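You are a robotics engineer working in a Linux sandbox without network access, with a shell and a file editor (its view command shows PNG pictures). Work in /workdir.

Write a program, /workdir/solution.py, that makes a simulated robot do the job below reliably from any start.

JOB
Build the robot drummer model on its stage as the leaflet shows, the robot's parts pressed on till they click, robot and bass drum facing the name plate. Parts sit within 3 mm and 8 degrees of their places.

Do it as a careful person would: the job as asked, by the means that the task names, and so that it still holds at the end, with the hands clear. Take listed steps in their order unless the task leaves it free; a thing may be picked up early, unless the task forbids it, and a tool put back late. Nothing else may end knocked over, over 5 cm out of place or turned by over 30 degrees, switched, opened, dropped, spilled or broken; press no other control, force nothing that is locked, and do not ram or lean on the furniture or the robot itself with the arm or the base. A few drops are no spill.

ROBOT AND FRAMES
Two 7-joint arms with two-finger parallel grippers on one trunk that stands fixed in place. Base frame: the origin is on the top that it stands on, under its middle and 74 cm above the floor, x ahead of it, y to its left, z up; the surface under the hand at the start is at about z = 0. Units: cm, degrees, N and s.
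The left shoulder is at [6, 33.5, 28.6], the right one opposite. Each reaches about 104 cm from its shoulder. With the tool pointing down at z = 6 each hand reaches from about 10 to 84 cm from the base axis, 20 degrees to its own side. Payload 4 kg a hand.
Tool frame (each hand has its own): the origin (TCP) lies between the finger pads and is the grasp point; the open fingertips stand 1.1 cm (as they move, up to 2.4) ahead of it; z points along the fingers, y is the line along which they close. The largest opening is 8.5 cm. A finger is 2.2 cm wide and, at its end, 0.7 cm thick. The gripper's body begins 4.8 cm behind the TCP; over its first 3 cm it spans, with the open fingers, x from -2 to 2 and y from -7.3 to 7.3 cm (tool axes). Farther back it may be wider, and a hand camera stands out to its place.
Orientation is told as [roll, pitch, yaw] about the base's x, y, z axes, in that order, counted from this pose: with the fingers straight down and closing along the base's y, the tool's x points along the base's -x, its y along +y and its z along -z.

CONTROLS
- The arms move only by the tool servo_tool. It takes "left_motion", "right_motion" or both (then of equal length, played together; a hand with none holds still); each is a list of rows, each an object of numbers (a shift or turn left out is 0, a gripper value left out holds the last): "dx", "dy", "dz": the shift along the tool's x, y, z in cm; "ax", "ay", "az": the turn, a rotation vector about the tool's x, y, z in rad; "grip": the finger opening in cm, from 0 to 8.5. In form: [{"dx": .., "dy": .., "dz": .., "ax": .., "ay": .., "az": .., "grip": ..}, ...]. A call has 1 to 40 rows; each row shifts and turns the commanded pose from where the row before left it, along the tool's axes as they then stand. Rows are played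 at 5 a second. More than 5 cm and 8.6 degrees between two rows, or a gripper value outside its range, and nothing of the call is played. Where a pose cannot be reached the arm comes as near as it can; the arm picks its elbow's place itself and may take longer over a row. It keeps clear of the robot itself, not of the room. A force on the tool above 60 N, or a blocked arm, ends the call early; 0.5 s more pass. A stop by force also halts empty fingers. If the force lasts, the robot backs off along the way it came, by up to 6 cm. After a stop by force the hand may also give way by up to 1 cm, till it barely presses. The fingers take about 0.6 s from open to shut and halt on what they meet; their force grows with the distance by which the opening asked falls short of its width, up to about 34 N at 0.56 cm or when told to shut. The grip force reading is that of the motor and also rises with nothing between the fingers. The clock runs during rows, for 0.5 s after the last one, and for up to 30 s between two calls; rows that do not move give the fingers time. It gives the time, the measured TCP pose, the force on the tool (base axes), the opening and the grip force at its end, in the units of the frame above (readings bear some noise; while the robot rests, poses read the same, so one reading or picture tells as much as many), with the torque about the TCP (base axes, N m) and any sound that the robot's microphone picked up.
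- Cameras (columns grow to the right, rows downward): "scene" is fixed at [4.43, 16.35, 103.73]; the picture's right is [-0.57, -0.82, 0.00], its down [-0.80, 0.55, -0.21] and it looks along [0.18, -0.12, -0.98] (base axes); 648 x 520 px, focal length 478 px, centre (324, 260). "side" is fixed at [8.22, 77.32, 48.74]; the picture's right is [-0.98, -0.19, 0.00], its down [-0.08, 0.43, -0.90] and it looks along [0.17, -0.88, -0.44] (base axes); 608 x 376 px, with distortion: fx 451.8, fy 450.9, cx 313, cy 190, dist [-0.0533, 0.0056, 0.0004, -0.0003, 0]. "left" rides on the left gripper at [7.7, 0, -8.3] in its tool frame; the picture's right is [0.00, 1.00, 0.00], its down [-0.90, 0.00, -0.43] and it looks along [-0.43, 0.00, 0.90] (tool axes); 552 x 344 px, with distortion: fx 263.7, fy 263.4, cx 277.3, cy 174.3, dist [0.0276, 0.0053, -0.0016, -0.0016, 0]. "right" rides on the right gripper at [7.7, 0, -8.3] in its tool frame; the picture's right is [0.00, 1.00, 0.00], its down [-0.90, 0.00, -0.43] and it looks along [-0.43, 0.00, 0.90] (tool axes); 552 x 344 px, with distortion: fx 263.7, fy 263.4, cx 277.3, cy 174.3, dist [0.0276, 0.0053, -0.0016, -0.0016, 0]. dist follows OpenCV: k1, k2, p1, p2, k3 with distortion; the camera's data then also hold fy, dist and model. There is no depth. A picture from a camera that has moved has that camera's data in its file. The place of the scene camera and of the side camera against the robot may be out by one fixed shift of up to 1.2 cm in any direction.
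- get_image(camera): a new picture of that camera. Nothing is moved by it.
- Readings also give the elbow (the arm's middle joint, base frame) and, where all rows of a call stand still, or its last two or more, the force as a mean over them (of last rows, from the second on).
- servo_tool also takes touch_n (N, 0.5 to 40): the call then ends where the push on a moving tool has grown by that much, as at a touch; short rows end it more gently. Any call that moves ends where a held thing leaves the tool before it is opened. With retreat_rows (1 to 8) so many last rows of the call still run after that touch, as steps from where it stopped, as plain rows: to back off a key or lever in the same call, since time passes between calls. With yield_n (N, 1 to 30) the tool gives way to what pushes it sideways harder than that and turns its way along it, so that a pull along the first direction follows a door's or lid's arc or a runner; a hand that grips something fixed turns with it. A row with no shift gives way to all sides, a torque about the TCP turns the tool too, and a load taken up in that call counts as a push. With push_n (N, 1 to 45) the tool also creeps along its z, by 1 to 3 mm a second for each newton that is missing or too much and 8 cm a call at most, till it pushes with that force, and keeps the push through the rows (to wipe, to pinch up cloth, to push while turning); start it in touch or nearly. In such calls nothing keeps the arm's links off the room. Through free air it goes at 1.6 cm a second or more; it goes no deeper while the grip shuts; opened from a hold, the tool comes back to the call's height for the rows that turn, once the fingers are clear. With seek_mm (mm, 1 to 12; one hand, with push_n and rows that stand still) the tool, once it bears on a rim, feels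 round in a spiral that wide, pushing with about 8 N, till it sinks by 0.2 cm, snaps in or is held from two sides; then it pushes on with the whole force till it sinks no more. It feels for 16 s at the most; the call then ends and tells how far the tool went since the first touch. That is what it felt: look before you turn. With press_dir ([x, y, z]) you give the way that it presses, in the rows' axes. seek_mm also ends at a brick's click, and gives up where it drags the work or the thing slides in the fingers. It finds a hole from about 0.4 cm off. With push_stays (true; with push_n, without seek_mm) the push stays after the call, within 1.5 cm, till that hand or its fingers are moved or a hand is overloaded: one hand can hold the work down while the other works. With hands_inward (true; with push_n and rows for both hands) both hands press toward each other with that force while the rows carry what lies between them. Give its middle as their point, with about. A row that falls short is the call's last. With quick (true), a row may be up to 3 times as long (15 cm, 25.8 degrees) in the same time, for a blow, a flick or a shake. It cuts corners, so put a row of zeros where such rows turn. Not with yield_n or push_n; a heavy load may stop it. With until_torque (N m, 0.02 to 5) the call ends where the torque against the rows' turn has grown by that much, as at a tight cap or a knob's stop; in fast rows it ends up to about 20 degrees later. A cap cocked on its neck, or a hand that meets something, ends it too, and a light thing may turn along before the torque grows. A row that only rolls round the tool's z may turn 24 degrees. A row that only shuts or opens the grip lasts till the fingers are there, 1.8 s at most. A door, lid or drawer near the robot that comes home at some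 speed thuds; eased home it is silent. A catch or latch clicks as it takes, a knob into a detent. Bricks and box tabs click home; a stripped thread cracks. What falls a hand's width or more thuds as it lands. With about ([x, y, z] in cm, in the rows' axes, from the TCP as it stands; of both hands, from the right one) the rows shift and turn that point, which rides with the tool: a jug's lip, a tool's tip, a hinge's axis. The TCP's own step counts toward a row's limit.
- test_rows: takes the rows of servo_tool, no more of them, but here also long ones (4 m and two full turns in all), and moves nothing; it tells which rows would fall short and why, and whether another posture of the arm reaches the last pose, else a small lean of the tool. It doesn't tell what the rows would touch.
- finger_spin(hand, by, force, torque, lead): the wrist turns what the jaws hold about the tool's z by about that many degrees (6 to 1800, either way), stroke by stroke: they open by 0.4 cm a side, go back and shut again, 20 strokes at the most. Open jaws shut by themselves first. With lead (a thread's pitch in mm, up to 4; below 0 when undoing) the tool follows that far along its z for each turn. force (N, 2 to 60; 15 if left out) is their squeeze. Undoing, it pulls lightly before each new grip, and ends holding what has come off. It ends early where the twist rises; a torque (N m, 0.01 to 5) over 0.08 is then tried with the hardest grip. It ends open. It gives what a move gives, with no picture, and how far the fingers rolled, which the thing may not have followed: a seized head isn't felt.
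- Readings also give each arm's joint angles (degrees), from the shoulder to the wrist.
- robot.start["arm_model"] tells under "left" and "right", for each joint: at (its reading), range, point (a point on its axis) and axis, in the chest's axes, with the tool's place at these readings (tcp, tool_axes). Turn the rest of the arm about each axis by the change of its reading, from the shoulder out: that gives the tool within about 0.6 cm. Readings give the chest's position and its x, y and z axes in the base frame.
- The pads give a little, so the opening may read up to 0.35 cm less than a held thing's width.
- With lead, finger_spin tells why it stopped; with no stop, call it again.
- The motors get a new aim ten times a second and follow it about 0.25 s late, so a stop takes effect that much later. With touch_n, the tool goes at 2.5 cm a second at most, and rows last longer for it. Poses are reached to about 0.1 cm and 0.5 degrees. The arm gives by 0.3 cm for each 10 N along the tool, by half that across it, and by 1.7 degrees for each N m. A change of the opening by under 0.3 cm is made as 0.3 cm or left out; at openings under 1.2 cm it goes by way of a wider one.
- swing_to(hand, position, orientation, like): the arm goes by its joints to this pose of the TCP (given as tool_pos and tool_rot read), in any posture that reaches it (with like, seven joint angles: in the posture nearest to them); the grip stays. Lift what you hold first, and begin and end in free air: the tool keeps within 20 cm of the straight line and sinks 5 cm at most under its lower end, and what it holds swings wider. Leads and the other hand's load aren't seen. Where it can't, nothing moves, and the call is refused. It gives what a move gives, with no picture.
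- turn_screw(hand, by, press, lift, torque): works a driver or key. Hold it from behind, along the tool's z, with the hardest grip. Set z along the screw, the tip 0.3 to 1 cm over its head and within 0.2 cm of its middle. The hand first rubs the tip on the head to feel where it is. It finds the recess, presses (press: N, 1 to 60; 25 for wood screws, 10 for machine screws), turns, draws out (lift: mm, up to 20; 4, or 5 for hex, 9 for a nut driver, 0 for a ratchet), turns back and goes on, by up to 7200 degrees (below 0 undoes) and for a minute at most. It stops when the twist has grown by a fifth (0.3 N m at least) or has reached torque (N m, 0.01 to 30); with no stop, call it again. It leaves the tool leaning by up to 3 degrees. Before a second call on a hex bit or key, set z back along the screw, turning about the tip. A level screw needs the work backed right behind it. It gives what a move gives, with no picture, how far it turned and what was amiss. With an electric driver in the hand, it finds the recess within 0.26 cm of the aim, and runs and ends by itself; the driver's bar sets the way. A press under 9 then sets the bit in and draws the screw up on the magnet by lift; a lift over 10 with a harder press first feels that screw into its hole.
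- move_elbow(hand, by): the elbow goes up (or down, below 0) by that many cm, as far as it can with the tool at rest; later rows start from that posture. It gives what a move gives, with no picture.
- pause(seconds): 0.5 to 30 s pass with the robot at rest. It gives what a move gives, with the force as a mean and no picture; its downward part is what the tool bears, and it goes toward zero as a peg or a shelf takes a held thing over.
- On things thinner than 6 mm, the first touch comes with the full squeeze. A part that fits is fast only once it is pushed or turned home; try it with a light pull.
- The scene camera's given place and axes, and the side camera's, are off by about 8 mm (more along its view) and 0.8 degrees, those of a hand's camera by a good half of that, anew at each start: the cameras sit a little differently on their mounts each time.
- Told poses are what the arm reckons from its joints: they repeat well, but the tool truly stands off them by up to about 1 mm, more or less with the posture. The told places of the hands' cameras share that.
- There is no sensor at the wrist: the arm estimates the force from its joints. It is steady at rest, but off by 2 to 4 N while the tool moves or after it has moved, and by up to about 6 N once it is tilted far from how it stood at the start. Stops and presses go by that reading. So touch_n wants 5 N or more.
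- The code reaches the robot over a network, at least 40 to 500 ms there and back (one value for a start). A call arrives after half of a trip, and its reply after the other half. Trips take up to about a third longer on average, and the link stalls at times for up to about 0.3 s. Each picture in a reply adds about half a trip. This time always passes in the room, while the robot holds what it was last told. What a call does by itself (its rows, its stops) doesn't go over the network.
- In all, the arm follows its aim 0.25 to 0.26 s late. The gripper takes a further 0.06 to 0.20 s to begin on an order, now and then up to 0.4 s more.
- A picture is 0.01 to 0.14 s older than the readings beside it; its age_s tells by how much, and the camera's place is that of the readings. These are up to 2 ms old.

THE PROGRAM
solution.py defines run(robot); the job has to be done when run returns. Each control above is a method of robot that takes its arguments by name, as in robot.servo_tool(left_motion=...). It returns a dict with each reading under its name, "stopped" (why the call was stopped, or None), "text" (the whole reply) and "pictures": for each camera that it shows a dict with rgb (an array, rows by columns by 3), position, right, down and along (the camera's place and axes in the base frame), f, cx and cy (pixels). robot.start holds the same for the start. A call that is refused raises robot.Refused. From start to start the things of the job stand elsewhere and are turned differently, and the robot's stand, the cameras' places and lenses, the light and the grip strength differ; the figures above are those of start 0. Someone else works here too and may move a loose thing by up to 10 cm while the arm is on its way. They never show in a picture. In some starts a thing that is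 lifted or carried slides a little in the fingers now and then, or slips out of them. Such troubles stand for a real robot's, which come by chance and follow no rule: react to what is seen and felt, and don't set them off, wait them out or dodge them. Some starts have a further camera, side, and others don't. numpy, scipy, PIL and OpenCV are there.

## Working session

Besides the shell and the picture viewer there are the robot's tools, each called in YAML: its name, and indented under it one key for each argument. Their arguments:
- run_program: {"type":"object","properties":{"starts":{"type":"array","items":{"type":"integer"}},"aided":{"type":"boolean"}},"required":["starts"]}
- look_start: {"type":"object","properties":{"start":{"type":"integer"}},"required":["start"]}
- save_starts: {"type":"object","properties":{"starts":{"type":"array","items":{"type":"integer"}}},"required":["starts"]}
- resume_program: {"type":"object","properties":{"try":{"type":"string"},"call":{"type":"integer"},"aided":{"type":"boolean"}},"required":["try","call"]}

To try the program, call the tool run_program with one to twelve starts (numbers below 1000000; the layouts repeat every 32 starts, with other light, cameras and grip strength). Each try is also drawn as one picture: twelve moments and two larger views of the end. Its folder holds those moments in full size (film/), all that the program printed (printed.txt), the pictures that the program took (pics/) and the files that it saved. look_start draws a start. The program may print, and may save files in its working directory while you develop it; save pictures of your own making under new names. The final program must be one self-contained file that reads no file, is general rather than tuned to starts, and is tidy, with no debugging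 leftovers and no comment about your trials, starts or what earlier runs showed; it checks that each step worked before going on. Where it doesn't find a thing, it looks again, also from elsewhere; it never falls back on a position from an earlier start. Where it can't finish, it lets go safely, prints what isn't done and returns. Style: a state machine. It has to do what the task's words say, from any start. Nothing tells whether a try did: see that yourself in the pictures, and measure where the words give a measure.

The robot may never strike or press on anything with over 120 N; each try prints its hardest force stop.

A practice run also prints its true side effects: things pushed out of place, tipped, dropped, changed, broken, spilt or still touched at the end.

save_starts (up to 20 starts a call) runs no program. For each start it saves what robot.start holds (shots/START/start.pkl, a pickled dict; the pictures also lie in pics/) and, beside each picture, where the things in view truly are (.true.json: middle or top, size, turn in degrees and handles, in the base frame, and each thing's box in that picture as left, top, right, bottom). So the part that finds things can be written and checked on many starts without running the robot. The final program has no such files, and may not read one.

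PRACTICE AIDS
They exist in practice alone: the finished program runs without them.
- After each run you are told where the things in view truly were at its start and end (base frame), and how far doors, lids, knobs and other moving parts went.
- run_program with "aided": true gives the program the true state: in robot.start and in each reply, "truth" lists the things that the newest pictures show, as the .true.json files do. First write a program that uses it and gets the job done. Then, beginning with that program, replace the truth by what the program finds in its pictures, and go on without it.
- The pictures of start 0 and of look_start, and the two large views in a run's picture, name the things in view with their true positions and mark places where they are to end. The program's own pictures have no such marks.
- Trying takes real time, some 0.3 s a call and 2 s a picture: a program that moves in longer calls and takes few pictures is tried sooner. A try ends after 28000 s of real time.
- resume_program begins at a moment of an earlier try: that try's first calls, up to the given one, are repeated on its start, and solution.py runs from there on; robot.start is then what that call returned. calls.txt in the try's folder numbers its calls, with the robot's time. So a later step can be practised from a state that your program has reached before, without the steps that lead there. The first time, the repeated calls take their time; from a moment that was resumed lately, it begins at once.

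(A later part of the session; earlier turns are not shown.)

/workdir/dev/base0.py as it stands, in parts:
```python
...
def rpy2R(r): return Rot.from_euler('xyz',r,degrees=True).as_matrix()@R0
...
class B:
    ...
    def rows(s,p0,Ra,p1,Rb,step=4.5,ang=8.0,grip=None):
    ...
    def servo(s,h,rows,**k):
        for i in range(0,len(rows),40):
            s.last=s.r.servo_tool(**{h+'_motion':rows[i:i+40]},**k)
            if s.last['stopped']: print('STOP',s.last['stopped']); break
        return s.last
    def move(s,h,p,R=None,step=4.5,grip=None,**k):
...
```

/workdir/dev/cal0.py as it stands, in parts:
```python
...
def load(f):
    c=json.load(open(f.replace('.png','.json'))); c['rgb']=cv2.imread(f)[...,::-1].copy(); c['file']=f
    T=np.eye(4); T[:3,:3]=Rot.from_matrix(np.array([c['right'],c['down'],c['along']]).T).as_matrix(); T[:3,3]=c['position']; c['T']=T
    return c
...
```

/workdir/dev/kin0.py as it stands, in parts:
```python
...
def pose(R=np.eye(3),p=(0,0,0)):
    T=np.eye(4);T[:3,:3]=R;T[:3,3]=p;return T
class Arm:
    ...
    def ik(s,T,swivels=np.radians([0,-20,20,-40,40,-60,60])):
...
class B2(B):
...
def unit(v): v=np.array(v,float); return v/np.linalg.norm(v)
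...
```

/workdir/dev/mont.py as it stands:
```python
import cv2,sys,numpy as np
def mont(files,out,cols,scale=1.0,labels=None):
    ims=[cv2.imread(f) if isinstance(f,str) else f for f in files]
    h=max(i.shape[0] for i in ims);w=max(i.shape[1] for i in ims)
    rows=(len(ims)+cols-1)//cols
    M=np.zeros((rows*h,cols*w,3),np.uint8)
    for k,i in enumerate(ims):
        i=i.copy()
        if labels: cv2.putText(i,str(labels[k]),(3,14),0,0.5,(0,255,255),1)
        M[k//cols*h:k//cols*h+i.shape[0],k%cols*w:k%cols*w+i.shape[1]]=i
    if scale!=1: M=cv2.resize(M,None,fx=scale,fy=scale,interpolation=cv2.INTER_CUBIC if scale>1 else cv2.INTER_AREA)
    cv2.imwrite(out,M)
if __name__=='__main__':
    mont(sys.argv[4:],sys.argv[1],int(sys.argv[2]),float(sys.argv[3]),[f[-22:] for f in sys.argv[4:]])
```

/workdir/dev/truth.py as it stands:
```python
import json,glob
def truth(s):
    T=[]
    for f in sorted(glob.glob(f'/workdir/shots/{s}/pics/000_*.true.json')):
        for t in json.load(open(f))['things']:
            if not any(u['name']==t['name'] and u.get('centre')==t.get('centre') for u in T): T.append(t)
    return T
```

View /workdir/tmp/a.png

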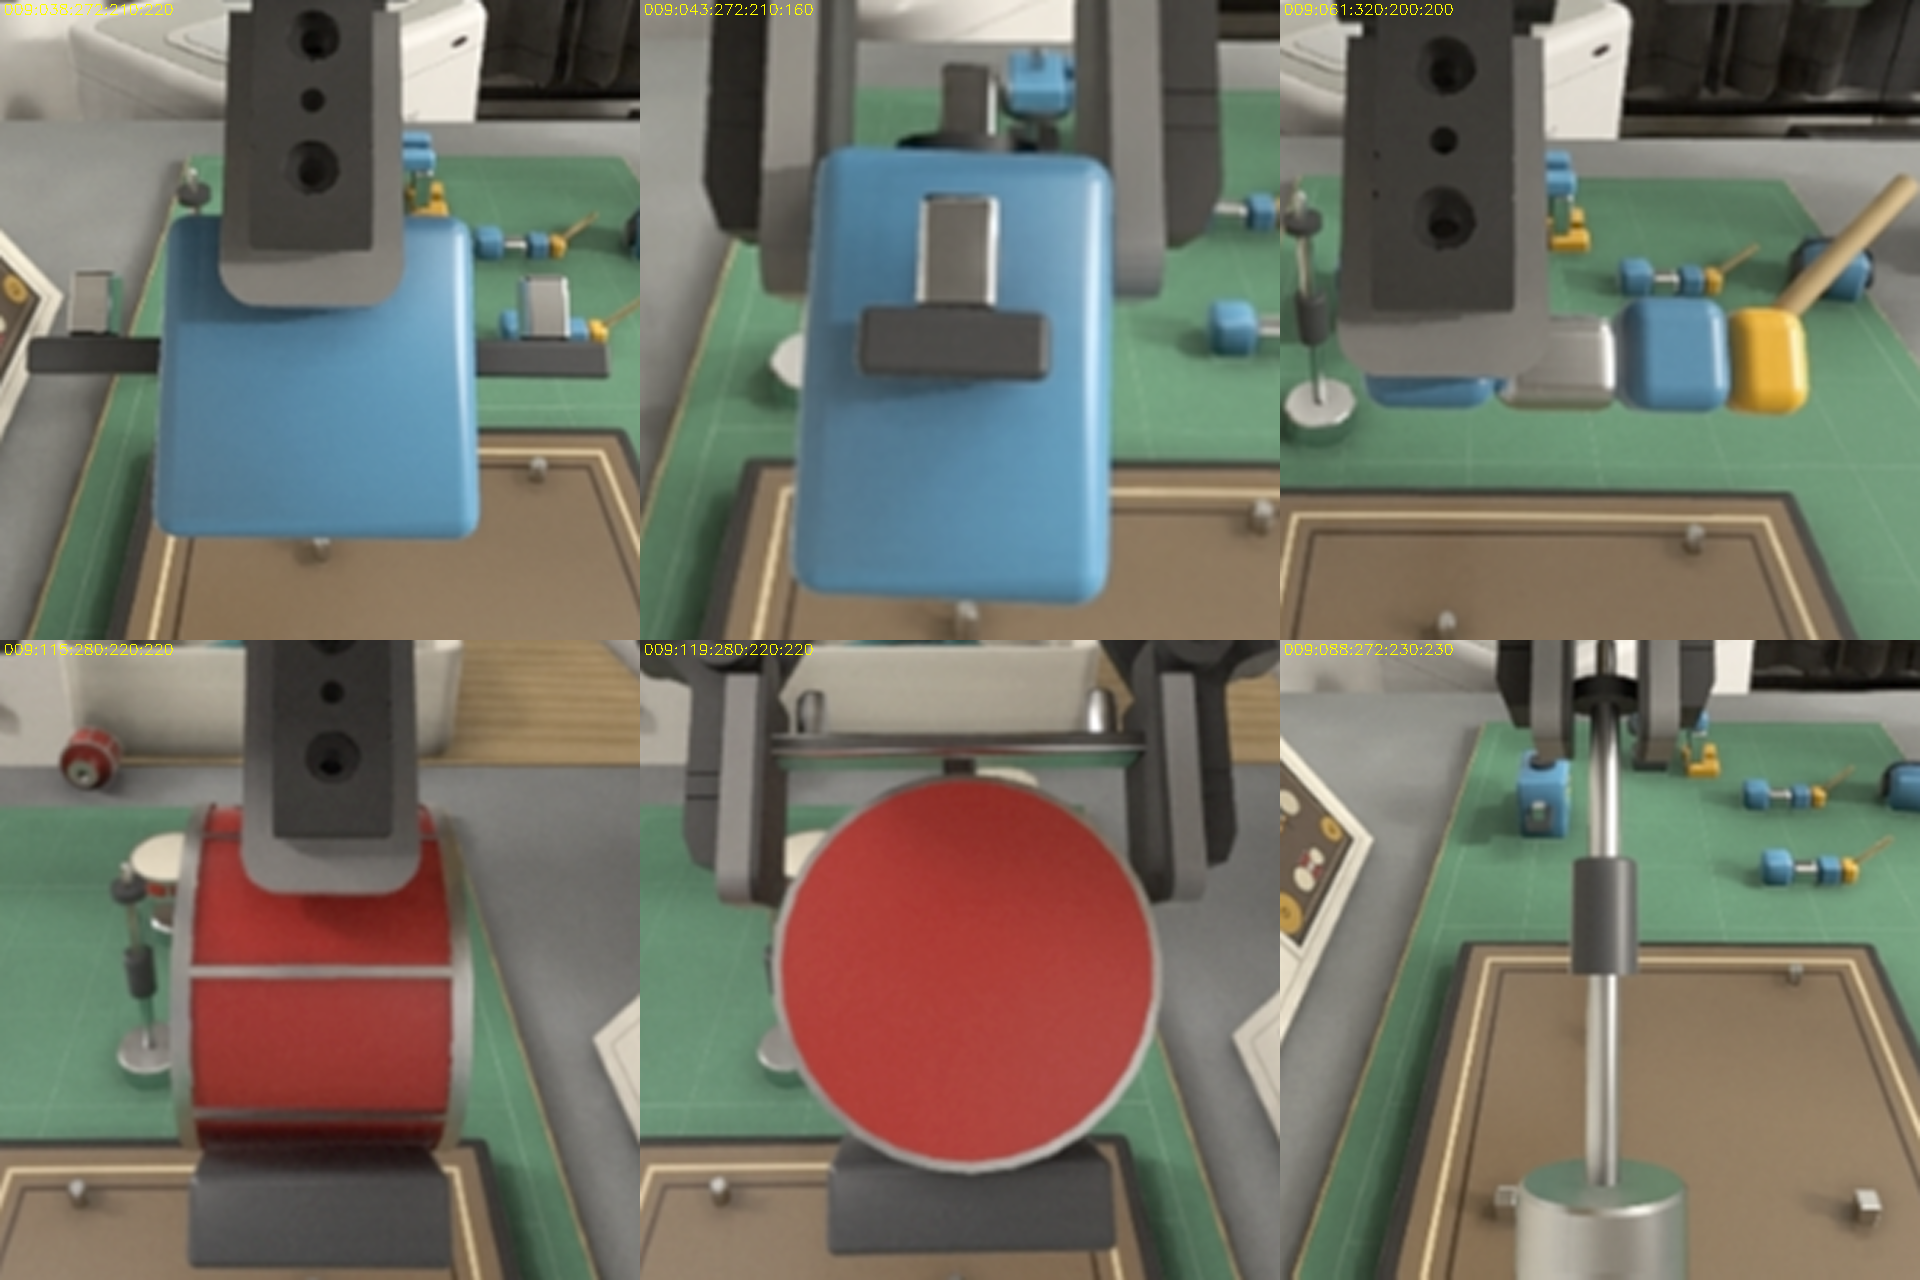

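```bash
cd /workdir; python3 - <<'E'
import pickle,numpy as np,sys
np.set_printoptions(precision=3,suppress=True,linewidth=160)
exec(open('dev/base0.py').read());exec(open('dev/kin0.py').read())
s=pickle.load(open('shots/0/start.pkl','rb'))
print(s.keys())
for h in ('left','right'):
    a=Arm(s['arm_model'][h],np.array(s['chest position']));print(a.P,a.A,a.t,a.T,a.sg,sep='\n')
print({k:(v if k!='rgb' else v.shape) for k,v in s['pictures']['left'].items()})
Z=[]
for i in range(32):
    s=pickle.load(open(f'shots/{i}/start.pkl','rb'));Z.append(list(s['chest position'])+s['left_tool_pos']+s['right_tool_pos']+s['left_tool_rot']+[s['pictures']['left']['f'],s['pictures']['right']['f']])
Z=np.array(Z);print(Z.min(0),Z.max(0))
E
cat > /tmp/exp.py <<'E'
def swv(a,w,e):
    u=unit(w-a.sh);up=unit(np.array([0,0,1.])-u*u[2]);side=np.cross(u,up);v=e-a.sh
    return np.degrees(np.arctan2(v@side,v@up))
def run(robot):
    import os
    print('cpu',os.cpu_count(),os.getloadavg(),os.getcwd(),os.uname())
    t=time.time();A=np.random.rand(300,300)
    for _ in range(200): A@A
    print('mm',time.time()-t)
    b=B2(robot);rng=np.random.default_rng(int(robot.start['left_joint angles'][1]*10)%1000);log=[]
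    b.move('left',[30,38,24],[0,0,0])
    h='right';a=b.arm[h]
    def ok(p,R,qp):
        Q=a.ik(pose(R,p),np.radians([0]))
        Q=Q[(Q[:,5]>0.35)&(abs(Q[:,2])<1.5)] if len(Q) else Q
        if not len(Q): return None
        w=p-a.l3*R[:,2]
        if w[2]>57 or w[2]<22 or w[0]>44 or w[1]>15 or w[1]<-55 or (w[0]<16 and w[1]>-20) or np.linalg.norm(w-a.sh)<27: return None
        if qp is not None and abs(Q[0]-qp)[4:].max()>0.8: return None
        return Q[0]
    n=0
    while n<45:
        p0,Ra=b.pose(h)
        p=rng.uniform([15,-40,19],[42,12,25]);az=rng.uniform(0,6.3);ti=rng.choice([0,0,20,45,60,75])
        R=Rot.from_rotvec(np.radians(ti)*np.array([np.cos(az),np.sin(az),0])).as_matrix()@rpy2R([0,0,rng.uniform(-180,180)])
        rv=Rot.from_matrix(Ra.T@R).as_rotvec();q=None;good=ok(p,R,None) is not None
        for s in np.linspace(.1,1,10):
            if not good: break
            q=ok(p0+(p-p0)*s,Ra@Rot.from_rotvec(rv*s).as_matrix(),q);good=q is not None
        if not good: continue
        n+=1;q0=b.q(h);t=b.last['clock'];rows=b.rows(p0,Ra,p,R)
        b.servo(h,rows);p1,R1=b.pose(h)
        log.append((q0,p0,Ra,p,R,b.q(h),p1,R1,b.last[h+'_elbow']))
        print(n,'rows',len(rows),'dt %.1f'%(b.last['clock']-t),'tilt',ti,'err %.2f'%np.linalg.norm(p1-p),'sw %.0f'%swv(a,p1-a.l3*R1[:,2],np.array(b.last[h+'_elbow'])),np.round(np.degrees(q)),np.round(b.last[h+'_joint angles']))
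    pickle.dump(log,open('log.pkl','wb'))
E
cat dev/base0.py dev/kin0.py /tmp/exp.py > solution.py
```

```text
dict_keys(['stopped', 'text', 'clock', 'left_tool_pos', 'left_tool_rot', 'left_contact_force', 'left_torque', 'left_width', 'left_gripper_force', 'left_joint angles', 'left_elbow', 'right_tool_pos', 'right_tool_rot', 'right_contact_force', 'right_torque', 'right_width', 'right_gripper_force', 'right_joint angles', 'right_elbow', 'chest position', 'chest axes', 'pictures', 'arm_model'])
[[  6.     33.     15.74 ]
 [  5.998  33.54   28.57 ]
 [  5.994  34.173  49.615]
 [  5.993  33.534  70.653]
 [  5.994  32.903  91.492]
 [  5.997  32.883 102.095]
 [  6.     32.865 118.835]]
[[ 0.  0. -1.]
 [ 0.  1.  0.]
 [-0. -0.  1.]
 [-0.  1.  0.]
 [-0.  0.  1.]
 [-0.  1. -0.]
 [-0.  0.  1.]]
[  6.006  32.857 133.045]
[[-1.  0. -0.]
 [-0. -1.  0.]
 [-0.  0.  1.]]
[-1.  1.  1.  1.  1.  1.  1.]
[[  6.    -33.     15.74 ]
 [  6.002 -33.54   28.57 ]
 [  6.001 -34.172  49.608]
 [  6.    -33.53   70.65 ]
 [  5.996 -32.895  91.489]
 [  6.003 -32.873 102.085]
 [  6.001 -32.858 118.825]]
[[ 0.  0.  1.]
 [-0.  1.  0.]
 [-0. -0. -1.]
 [ 0.  1. -0.]
 [ 0. -0. -1.]
 [-0.  1. -0.]
 [ 0. -0. -1.]]
[  5.995 -32.858 133.035]
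[[-1.  0. -0.]
 [-0. -1.  0.]
 [-0.  0.  1.]]
[ 1.  1. -1.  1. -1.  1. -1.]
{'position': array([35.48, 16.06, 36.88]), 'right': array([-0.,  1., -0.]), 'down': array([0.903, 0.001, 0.43 ]), 'along': array([ 0.43 , -0.   , -0.903]), 'f': 263.7, 'cx': 277.3, 'cy': 174.3, 'fy': 263.4, 'dist': array([ 0.028,  0.005, -0.002, -0.002,  0.   ]), 'model': 'radial', 'age_s': 0.03, 'rgb': (344, 552, 3)}
[ -0.03  -0.02  28.56  40.23   9.12  22.74  32.07 -25.5   22.77  -0.3   -0.1   -0.2  263.7  263.7 ] [  0.01   0.03  28.6   54.89  41.66  30.3   52.31  -3.82  35.12   0.1    0.1    0.2  263.7  263.7 ]
```

run_program:
  starts: [14]

```text
start 14: the program ran to its end; ended at 160 s after 46 calls; force stops 0; side effects: none; picture: runs/012_start14/film.png
truly, at the start (base frame, cm): model stage middle [37.3, -2.5, 2.2], turned -90.0 degrees; model bass drum middle [42.8, 17.5, 5.3], turned -90.0 degrees; small model tom middle [13.8, 4.0, 1.4], turned -123.0 degrees; large model tom middle [24.5, 40.6, 2.0], turned 179.0 degrees; model floor tom middle [43.3, 30.0, 3.5], turned -90.0 degrees; model snare drum middle [33.3, 23.5, 3.4], turned -90.0 degrees; model cymbal stand middle [33.3, 14.5, 6.3], turned -90.0 degrees; large model cymbal middle [20.6, 21.5, 1.7], turned 56.0 degrees; model cymbal stand middle [45.3, -19.5, 6.3], turned -90.0 degrees; small model cymbal middle [13.1, -7.0, 0.8], turned 16.0 degrees; seated robot legs middle [43.4, -35.5, 3.7], turned -90.0 degrees; robot torso middle [43.8, -27.0, 3.6], turned -90.0 degrees; robot arm middle [28.2, -21.5, 2.4], turned -90.0 degrees; robot arm middle [28.2, -29.0, 2.4], turned -90.0 degrees; robot head middle [21.0, -29.3, 2.2], turned -10.0 degrees; drummer leaflet middle [63.3, -4.4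, 13.3], turned -89.0 degrees
truly, at the end (base frame, cm): model stage middle [37.3, -2.5, 2.2], turned -90.0 degrees; model bass drum middle [42.8, 17.5, 5.3], turned -90.0 degrees; small model tom middle [13.8, 4.0, 1.4], turned -123.0 degrees; large model tom middle [24.5, 40.6, 2.0], turned 179.0 degrees; model floor tom middle [43.3, 30.0, 3.5], turned -90.0 degrees; model snare drum middle [33.3, 23.5, 3.4], turned -90.0 degrees; model cymbal stand middle [33.3, 14.5, 6.3], turned -90.0 degrees; large model cymbal middle [20.6, 21.5, 1.7], turned 56.0 degrees; model cymbal stand middle [45.3, -19.5, 6.3], turned -90.0 degrees; small model cymbal middle [13.1, -7.0, 0.8], turned 16.0 degrees; seated robot legs middle [43.4, -35.5, 3.7], turned -90.0 degrees; robot torso middle [43.8, -27.0, 3.6], turned -90.0 degrees; robot arm middle [28.2, -21.5, 2.4], turned -90.0 degrees; robot arm middle [28.2, -29.0, 2.4], turned -90.0 degrees; robot head middle [21.0, -29.3, 2.2], turned -10.0 degrees; green project board middle [34.3, -2.5, 0.5], turned -90.0 degrees
ows 8 dt 2.5 tilt 20 err 0.12 sw 87 [ 40.  17.   0. 112. -22.  59. 101.] [  -7.   68. -107.  110.   51.   81.   20.]
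25 rows 17 dt 4.4 tilt 0 err 0.20 sw 48 [  6.  12.   0. 110.  -0.  57. -12.] [-48.  38. -85. 108.  40.  73. -57.]
26 rows 10 dt 6.0 tilt 20 err 1.73 sw 2 [ -5.  -9.   0. 132.  -2.  77. -74.] [  2.  -8.   3. 131.  -2.  76. -72.]
27 rows 17 dt 4.3 tilt 60 err 0.09 sw 12 [ 39.  28.   0. 129.  40.  77.  -5.] [ 23.  30. -22. 129.  43.  84. -14.]
28 rows 14 dt 3.7 tilt 20 err 0.07 sw 1 [ 33.  -1.   0. 128. -23.  59. 120.] [  9.   0. -24. 127. -23.  59. 120.]
29 rows 14 dt 3.9 tilt 0 err 0.19 sw 1 [ -8.   9.   0. 116.  -0.  55.  44.] [-10.   9.  -1. 116.  -0.  55.  44.]
30 rows 17 dt 4.5 tilt 0 err 0.29 sw 18 [ 56.  21.   0. 101.  -0.  58. 113.] [ 31.  26. -37. 100.  18.  60.  95.]
31 rows 22 dt 5.3 tilt 45 err 0.12 sw -4 [ 44.  36.   0.  96. -15.  91. -42.] [ 50.  36.   9.  96. -18.  93. -38.]
32 rows 7 dt 2.3 tilt 0 err 0.19 sw 9 [  1. -10.   0. 138.   0.  52.  13.] [ 33. -12.  28. 138.   6.  52.   5.]
33 rows 9 dt 2.8 tilt 0 err 0.12 sw -1 [48. 21.  0. 92. -0. 67. 34.] [52. 22.  6. 92. -2. 68. 36.]
34 rows 13 dt 3.5 tilt 0 err 0.13 sw -0 [ 37.   3.   0. 121.  -0.  55. -55.] [ 57.   3.  21. 122.  -2.  55. -54.]
35 rows 7 dt 2.6 tilt 0 err 0.11 sw -12 [  71.   23.    0.  100.   -0.   58. -138.] [  93.   24.   30.  100.  -14.   59. -125.]
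36 rows 17 dt 4.3 tilt 0 err 0.11 sw 0 [ 70.  14.   0. 103.  -0.  63.  -3.] [ 73.  14.   4. 103.  -1.  63.  -1.]
37 rows 7 dt 2.5 tilt 20 err 0.19 sw 2 [ 20.  -1.   0. 133.  -5.  68.  34.] [ 42.  -2.  22. 133.  -5.  68.  33.]
38 rows 15 dt 4.0 tilt 20 err 0.14 sw 0 [ 56.   9.   0. 112. -21.  48. 120.] [ 61.   8.   5. 113. -22.  48. 122.]
39 rows 3 dt 1.6 tilt 0 err 0.04 sw -2 [ 66.  14.   0. 106.  -0.  61.  89.] [ 74.  13.  10. 106.  -3.  61.  93.]
40 rows 11 dt 3.1 tilt 0 err 0.10 sw -3 [ 50.   8.   0. 111.  -0.  61.  23.] [ 70.   7.  23. 112.  -3.  61.  28.]
41 rows 3 dt 2.2 tilt 20 err 0.15 sw -8 [ 76.  24.   0. 101.  23.  60.  -6.] [ 91.  24.  21. 101.  14.  58.   3.]
42 rows 18 dt 5.3 tilt 45 err 0.13 sw 2 [ 53.  32.   0.  95.  35.  85. 145.] [ 52.  32.  -1.  95.  36.  85. 144.]
43 rows 9 dt 2.7 tilt 0 err 0.08 sw 0 [ 48. -11.   0. 128.   0.  63. 114.] [ 46. -11.  -1. 128.  -0.  63. 115.]
44 rows 8 dt 2.5 tilt 0 err 0.10 sw 0 [ 17.   3.   0. 116.  -0.  61.  87.] [ 29.   3.  13. 116.  -1.  61.  87.]
45 rows 5 dt 1.9 tilt 0 err 0.24 sw 0 [ 51.  17.   0. 108.  -0.  55.  50.] [ 53.  17.   3. 108.  -1.  55.  51.]
```

```bash
cd /workdir; head -27 runs/012_start14/printed.txt; ls runs/012_start14; uname -a
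```

```text
cpu 2 (0.025390625, 0.01806640625, 0.0) /workdir/runs/012_start14 posix.uname_result(sysname='Linux', nodename='vm', release='7.3.0-fc-v793', version='#1 SMP PREEMPT_DYNAMIC Tue Jan  1 00:00:00 UTC 1980', machine='x86_64')
mm 0.14096808433532715
left t 3.1 [30 38 24] err [-0.03  0.01  0.  ] aerr 0.22 F [0.3, 0.0, 1.6] w 8.53 J [-103.1, 15.4, -103.4, 122.2, 16.8, 62.3, 171.2]
1 rows 23 dt 7.1 tilt 75 err 0.10 sw -18 [ 49.  48.   0. 101.  16. 104. -56.] [ 66.  51.  25. 102.  10. 101. -39.]
2 rows 13 dt 3.7 tilt 0 err 0.18 sw -24 [  75.   22.    0.   98.   -0.   60. -150.] [ 110.   28.   52.  100.  -24.   64. -126.]
3 rows 21 dt 5.6 tilt 20 err 0.08 sw -2 [ 23.   5.   0. 128.  12.  28.  54.] [ 45.   5.  24. 129.   7.  28.  60.]
4 rows 18 dt 6.0 tilt 0 err 0.09 sw -7 [ 11. -25.   0. 137.   0.  67. -60.] [ -3. -25.  -7. 137.  -4.  68. -51.]
5 rows 8 dt 2.6 tilt 45 err 0.05 sw 15 [ 41.  20.   0. 125.  31.  73. -70.] [ 16.  24. -32. 124.  37.  80. -82.]
6 rows 19 dt 4.7 tilt 45 err 0.06 sw 43 [ 38.  26.   0. 112.  26.  81.  87.] [ -3.  44. -65. 110.  42. 103.  56.]
7 rows 12 dt 3.3 tilt 45 err 0.08 sw 26 [ 71.  32.   0.  95.  29.  90. -17.] [ 46.  38. -41.  94.  41. 102. -34.]
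8 rows 9 dt 2.8 tilt 0 err 0.06 sw 21 [ 54.  25.   0.  88.  -0.  67. -46.] [ 30.  30. -38.  87.  19.  70. -63.]
9 rows 8 dt 2.4 tilt 45 err 0.14 sw 40 [  7.  18.   0. 135. -80.  43.  26.] [-43.  38. -70. 133. -23.   9. -30.]
10 rows 8 dt 2.7 tilt 20 err 0.06 sw 17 [-33.  -7.   0. 132. -24.  48. -45.] [-138.   15. -115.  131.   -4.   43.  -66.]
11 rows 5 dt 2.1 tilt 45 err 0.12 sw 34 [-26.  14.   0. 126. -49.  65. -37.] [-76.  31. -70. 124. -22.  46. -69.]
12 rows 9 dt 2.8 tilt 0 err 0.08 sw 23 [ 53.   9.   0. 113.  -0.  58. -94.] [   2.   20.  -66.  111.   22.   62. -119.]
13 rows 12 dt 3.3 tilt 20 err 0.14 sw 60 [39. 25.  0. 93. -1. 83.  7.] [ -2.  52. -82.  91.  36.  97. -38.]
14 rows 3 dt 1.7 tilt 20 err 0.04 sw 57 [53. 24.  0. 94. -7. 82. -9.] [ 11.  48. -81.  92.  30.  90. -54.]
15 rows 10 dt 2.9 tilt 0 err 0.15 sw 27 [ 28.  -4.   0. 124.   0.  60. -57.] [ -59.   20. -104.  122.   21.   64.  -84.]
16 rows 11 dt 3.2 tilt 0 err 0.11 sw 65 [ 17.  10.   0. 108.  -0.  62.  37.] [-37.  49. -99. 106.  48.  86. -18.]
17 rows 13 dt 3.5 tilt 0 err 0.12 sw 25 [  69.   16.    0.  109.   -0.   55. -119.] [  30.   26.  -55.  108.   25.   60. -145.]
18 rows 8 dt 2.5 tilt 45 err 0.11 sw 32 [  39.   31.    0.   94.  -21.   96. -124.] [  10.   40.  -49.   93.   -4.   90. -149.]
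19 rows 9 dt 2.8 tilt 45 err 0.13 sw 40 [ 45.  17.   0. 118. -64.  47. -59.] [  -4.   37.  -72.  116.   -4.   24. -114.]
20 rows 19 dt 4.7 tilt 0 err 0.19 sw 64 [ 45.   7.   0. 119.  -0.  54.  36.] [ -13.   48. -102.  118.   48.   79.  -25.]
21 rows 17 dt 4.4 tilt 20 err 0.14 sw 76 [ 70.  21.   0. 103.  23.  47. 127.] [ 25.  62. -97. 101.  79.  99.  84.]
22 rows 6 dt 2.1 tilt 0 err 0.06 sw 81 [ 57.  19.   0. 107.  -0.  55. 116.] [  11.   64. -102.  105.   62.   94.   54.]
23 rows 14 dt 3.7 tilt 20 err 0.06 sw 51 [ 60.  11.   0. 118. -21.  37.  21.] [  5.  42. -88. 116.  51.  50. -50.]
24 rows 8 dt 2.5 tilt 20 err 0.12 sw 87 [ 40.  17.   0. 112. -22.  59. 101.] [  -7.   68. -107.  110.   51.   81.   20.]
calls.txt
film
film.png
log.pkl
pics
printed.txt
solution.py
Linux vm 7.3.0-fc-v793 #1 SMP PREEMPT_DYNAMIC Tue Jan  1 00:00:00 UTC 1980 x86_64 GNU/Linux
```

```bash
cd /workdir; grep -h -E "^swing|refused" runs/00[6-9]*/printed.txt | cut -c1-150 | sort -k6 -n | awk '{print $2,$4,$6,$NF}' | tr '\n' ';'; grep -h refused runs/0*/printed.txt | head -5; sed -n 1,12p runs/012_start14/calls.txt | cut -c1-200
```

```text
it no there; moved;it no there; moved;it no there; moved;it no there; moved;it no there; moved;it no there; moved;it no there; moved;right 1.6 13 None;right 1.8 17 None;right 2.5 31 None;right 3.4 46 None;right 3.2 49 None;right 3.5 50 None;left 3.6 52 None;left 3.5 59 None;left 3.5 65 blocke;left 4.5 70 None;right 3.9 71 b;right 4.9 75 None;right 4.7 83 None;left 6.0 86 None;right 6.0 86 None;right 6.0 88 None;right 5.4 98 None;right 6.2 102 None;left 7.0 105 None;right 7.0 106 None;left 8.2 112 None;left 7.3 114 None;left 6.2 116 None;right 7.5 130 None;right 11.8 141 None;left 8.6 148 None;right 9.4 152 None;right 9.4 154 None;left 9.7 172 None;left 10.0 177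 None;right 10.1 180 None;right 10.2 182 None;left 12.4 229 None;right 13.8 241 None;left 15.6 279 None;left 17.9 336 None;refused it found no way there; nothing moved
refused it found no way there; nothing moved
refused it found no way there; nothing moved
refused it found no way there; nothing moved
refused it found no way there; nothing moved
1 3.1 s servo_tool
2 10.2 s servo_tool
3 13.9 s servo_tool
4 19.5 s servo_tool
5 25.5 s servo_tool
6 28.1 s servo_tool
7 32.8 s servo_tool
8 36.1 s servo_tool
9 38.9 s servo_tool
10 41.3 s servo_tool
11 44.0 s servo_tool
12 46.1 s servo_tool
```

```bash
cd /workdir; python3 - <<'E'
import sys; sys.path.insert(0,'dev')
from truth import truth
import json
print(json.dumps(truth(0)[0])[:600]); print(sorted({t['name'] for s in range(32) for t in truth(s)}))
for s in range(32):
    T=truth(s);o=[]
    for n in ('green project board','model stage','drummer leaflet'):
        t=[t for t in T if t['name']==n]
        o.append((t[0].get('centre'),t[0].get('yaw',t[0].get('turn'))) if t else None)
    print(s,*o)
E
```

```text
{"name": "model stage", "centre": [37.3, -2.5, 2.2], "size": [25.0, 19.0, 2.5], "yaw": -90.0, "tilt": 0, "foot_top_z": [0.9, 3.4], "box": [-12, -8, 237, 138]}
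['drummer leaflet', 'green project board', 'large model cymbal', 'large model tom', 'model bass drum', 'model cymbal stand', 'model floor tom', 'model snare drum', 'model stage', 'robot arm', 'robot head', 'robot torso', 'seated robot legs', 'small model cymbal', 'small model tom']
0 None ([37.3, -2.5, 2.2], -90.0) ([63.4, -4.2, 13.3], -91.0)
1 None ([37.3, -2.5, 2.2], -90.0) ([62.1, -4.4, 13.3], -87.0)
2 None ([38.0, -2.5, 2.2], -90.0) ([63.2, -2.5, 13.3], -90.0)
3 None ([39.1, 2.9, 2.2], 96.0) ([62.3, 0.4, 13.3], -91.0)
4 None ([37.3, 2.5, 2.2], -90.0) ([61.0, 4.7, 13.3], -90.0)
5 None ([37.3, -7.5, 2.2], -90.0) ([63.6, -7.9, 13.3], -91.0)
6 None ([39.5, -3.7, 2.2], 90.0) ([63.6, -3.2, 13.3], -90.0)
7 None ([37.3, -2.5, 2.2], -90.0) ([63.2, -2.5, 13.3], -90.0)
8 None ([37.3, -7.5, 2.2], -90.0) ([63.3, -6.1, 13.3], -91.0)
9 None ([33.9, -1.5, 2.2], -91.0) ([58.2, -2.5, 13.3], -90.0)
10 None ([37.3, -2.5, 2.2], -90.0) ([62.3, -1.1, 13.3], -89.0)
11 None ([32.3, -2.5, 2.2], -90.0) ([58.2, -2.5, 13.3], -90.0)
12 None ([37.3, -2.5, 2.2], -90.0) ([62.5, -2.9, 13.3], -92.0)
13 ([34.3, -2.5, 0.5], -90.0) ([37.3, -2.5, 2.2], -90.0) None
14 None ([37.3, -2.5, 2.2], -90.0) ([63.3, -4.4, 13.3], -89.0)
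15 None ([37.3, -2.5, 2.2], -90.0) ([62.6, -5.3, 13.3], -93.0)
16 ([34.3, -2.5, 0.5], -90.0) ([37.3, -2.5, 2.2], -90.0) None
17 ([34.3, -2.5, 0.5], -90.0) ([37.3, -2.5, 2.2], -90.0) None
18 ([34.3, -2.5, 0.5], -90.0) ([37.3, -2.5, 2.2], -90.0) None
19 None ([37.3, -2.5, 2.2], -90.0) ([63.2, -2.5, 13.3], -90.0)
20 None ([32.3, -7.5, 2.2], -90.0) ([58.0, -9.8, 13.3], -92.0)
21 None ([37.3, -7.5, 2.2], -90.0) ([63.5, -0.2, 13.3], -89.0)
22 None ([37.3, -2.5, 2.2], -90.0) ([62.2, -1.7, 13.3], -92.0)
23 None ([37.3, -2.5, 2.2], -90.0) ([63.2, -2.5, 13.3], -90.0)
24 None ([36.8, 2.6, 2.2], -89.0) ([62.1, -0.3, 13.3], -90.0)
25 None ([37.3, 2.5, 2.2], -90.0) ([63.2, 2.5, 13.3], -90.0)
26 ([34.3, 2.5, 0.5], -90.0) ([37.3, 2.5, 2.2], -90.0) None
27 ([34.3, -2.5, 0.5], -90.0) ([37.3, -2.5, 2.2], -90.0) None
28 None ([37.3, -2.5, 2.2], -90.0) ([63.4, -5.8, 13.3], -89.0)
29 None ([37.3, -2.5, 2.2], -90.0) ([61.0, -4.0, 13.3], -90.0)
30 None ([37.3, -2.5, 2.2], -90.0) ([63.3, -0.6, 13.3], -89.0)
31 None ([37.3, -2.5, 2.2], -90.0) ([62.9, 0.7, 13.3], -93.0)
```

```bash
cd /workdir; python3 - <<'E'
import sys,glob,cv2; sys.path.insert(0,'/workdir/dev')
from mont import mont
f=['runs/009_start14/pics/009_right.png','runs/009_start14/pics/013_left.png','runs/009_start14/pics/018_left.png']+sorted(glob.glob('runs/008_start14/pics/*.png'))[3:]
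print(f)
mont([cv2.rotate(cv2.imread(x),cv2.ROTATE_180) if 'left' in x or 'right' in x else cv2.imread(x) for x in f],'tmp/a.png',4,.75,[x[5:8]+x[-14:] for x in f])
E
```

```text
['runs/009_start14/pics/009_right.png', 'runs/009_start14/pics/013_left.png', 'runs/009_start14/pics/018_left.png', 'runs/008_start14/pics/000_side.png', 'runs/008_start14/pics/006_left.png', 'runs/008_start14/pics/008_left.png', 'runs/008_start14/pics/011_left.png', 'runs/008_start14/pics/018_right.png', 'runs/008_start14/pics/020_right.png', 'runs/008_start14/pics/022_right.png', 'runs/008_start14/pics/030_left.png', 'runs/008_start14/pics/032_left.png', 'runs/008_start14/pics/034_left.png', 'runs/008_start14/pics/037_left.png', 'runs/008_start14/pics/042_left.png']
```

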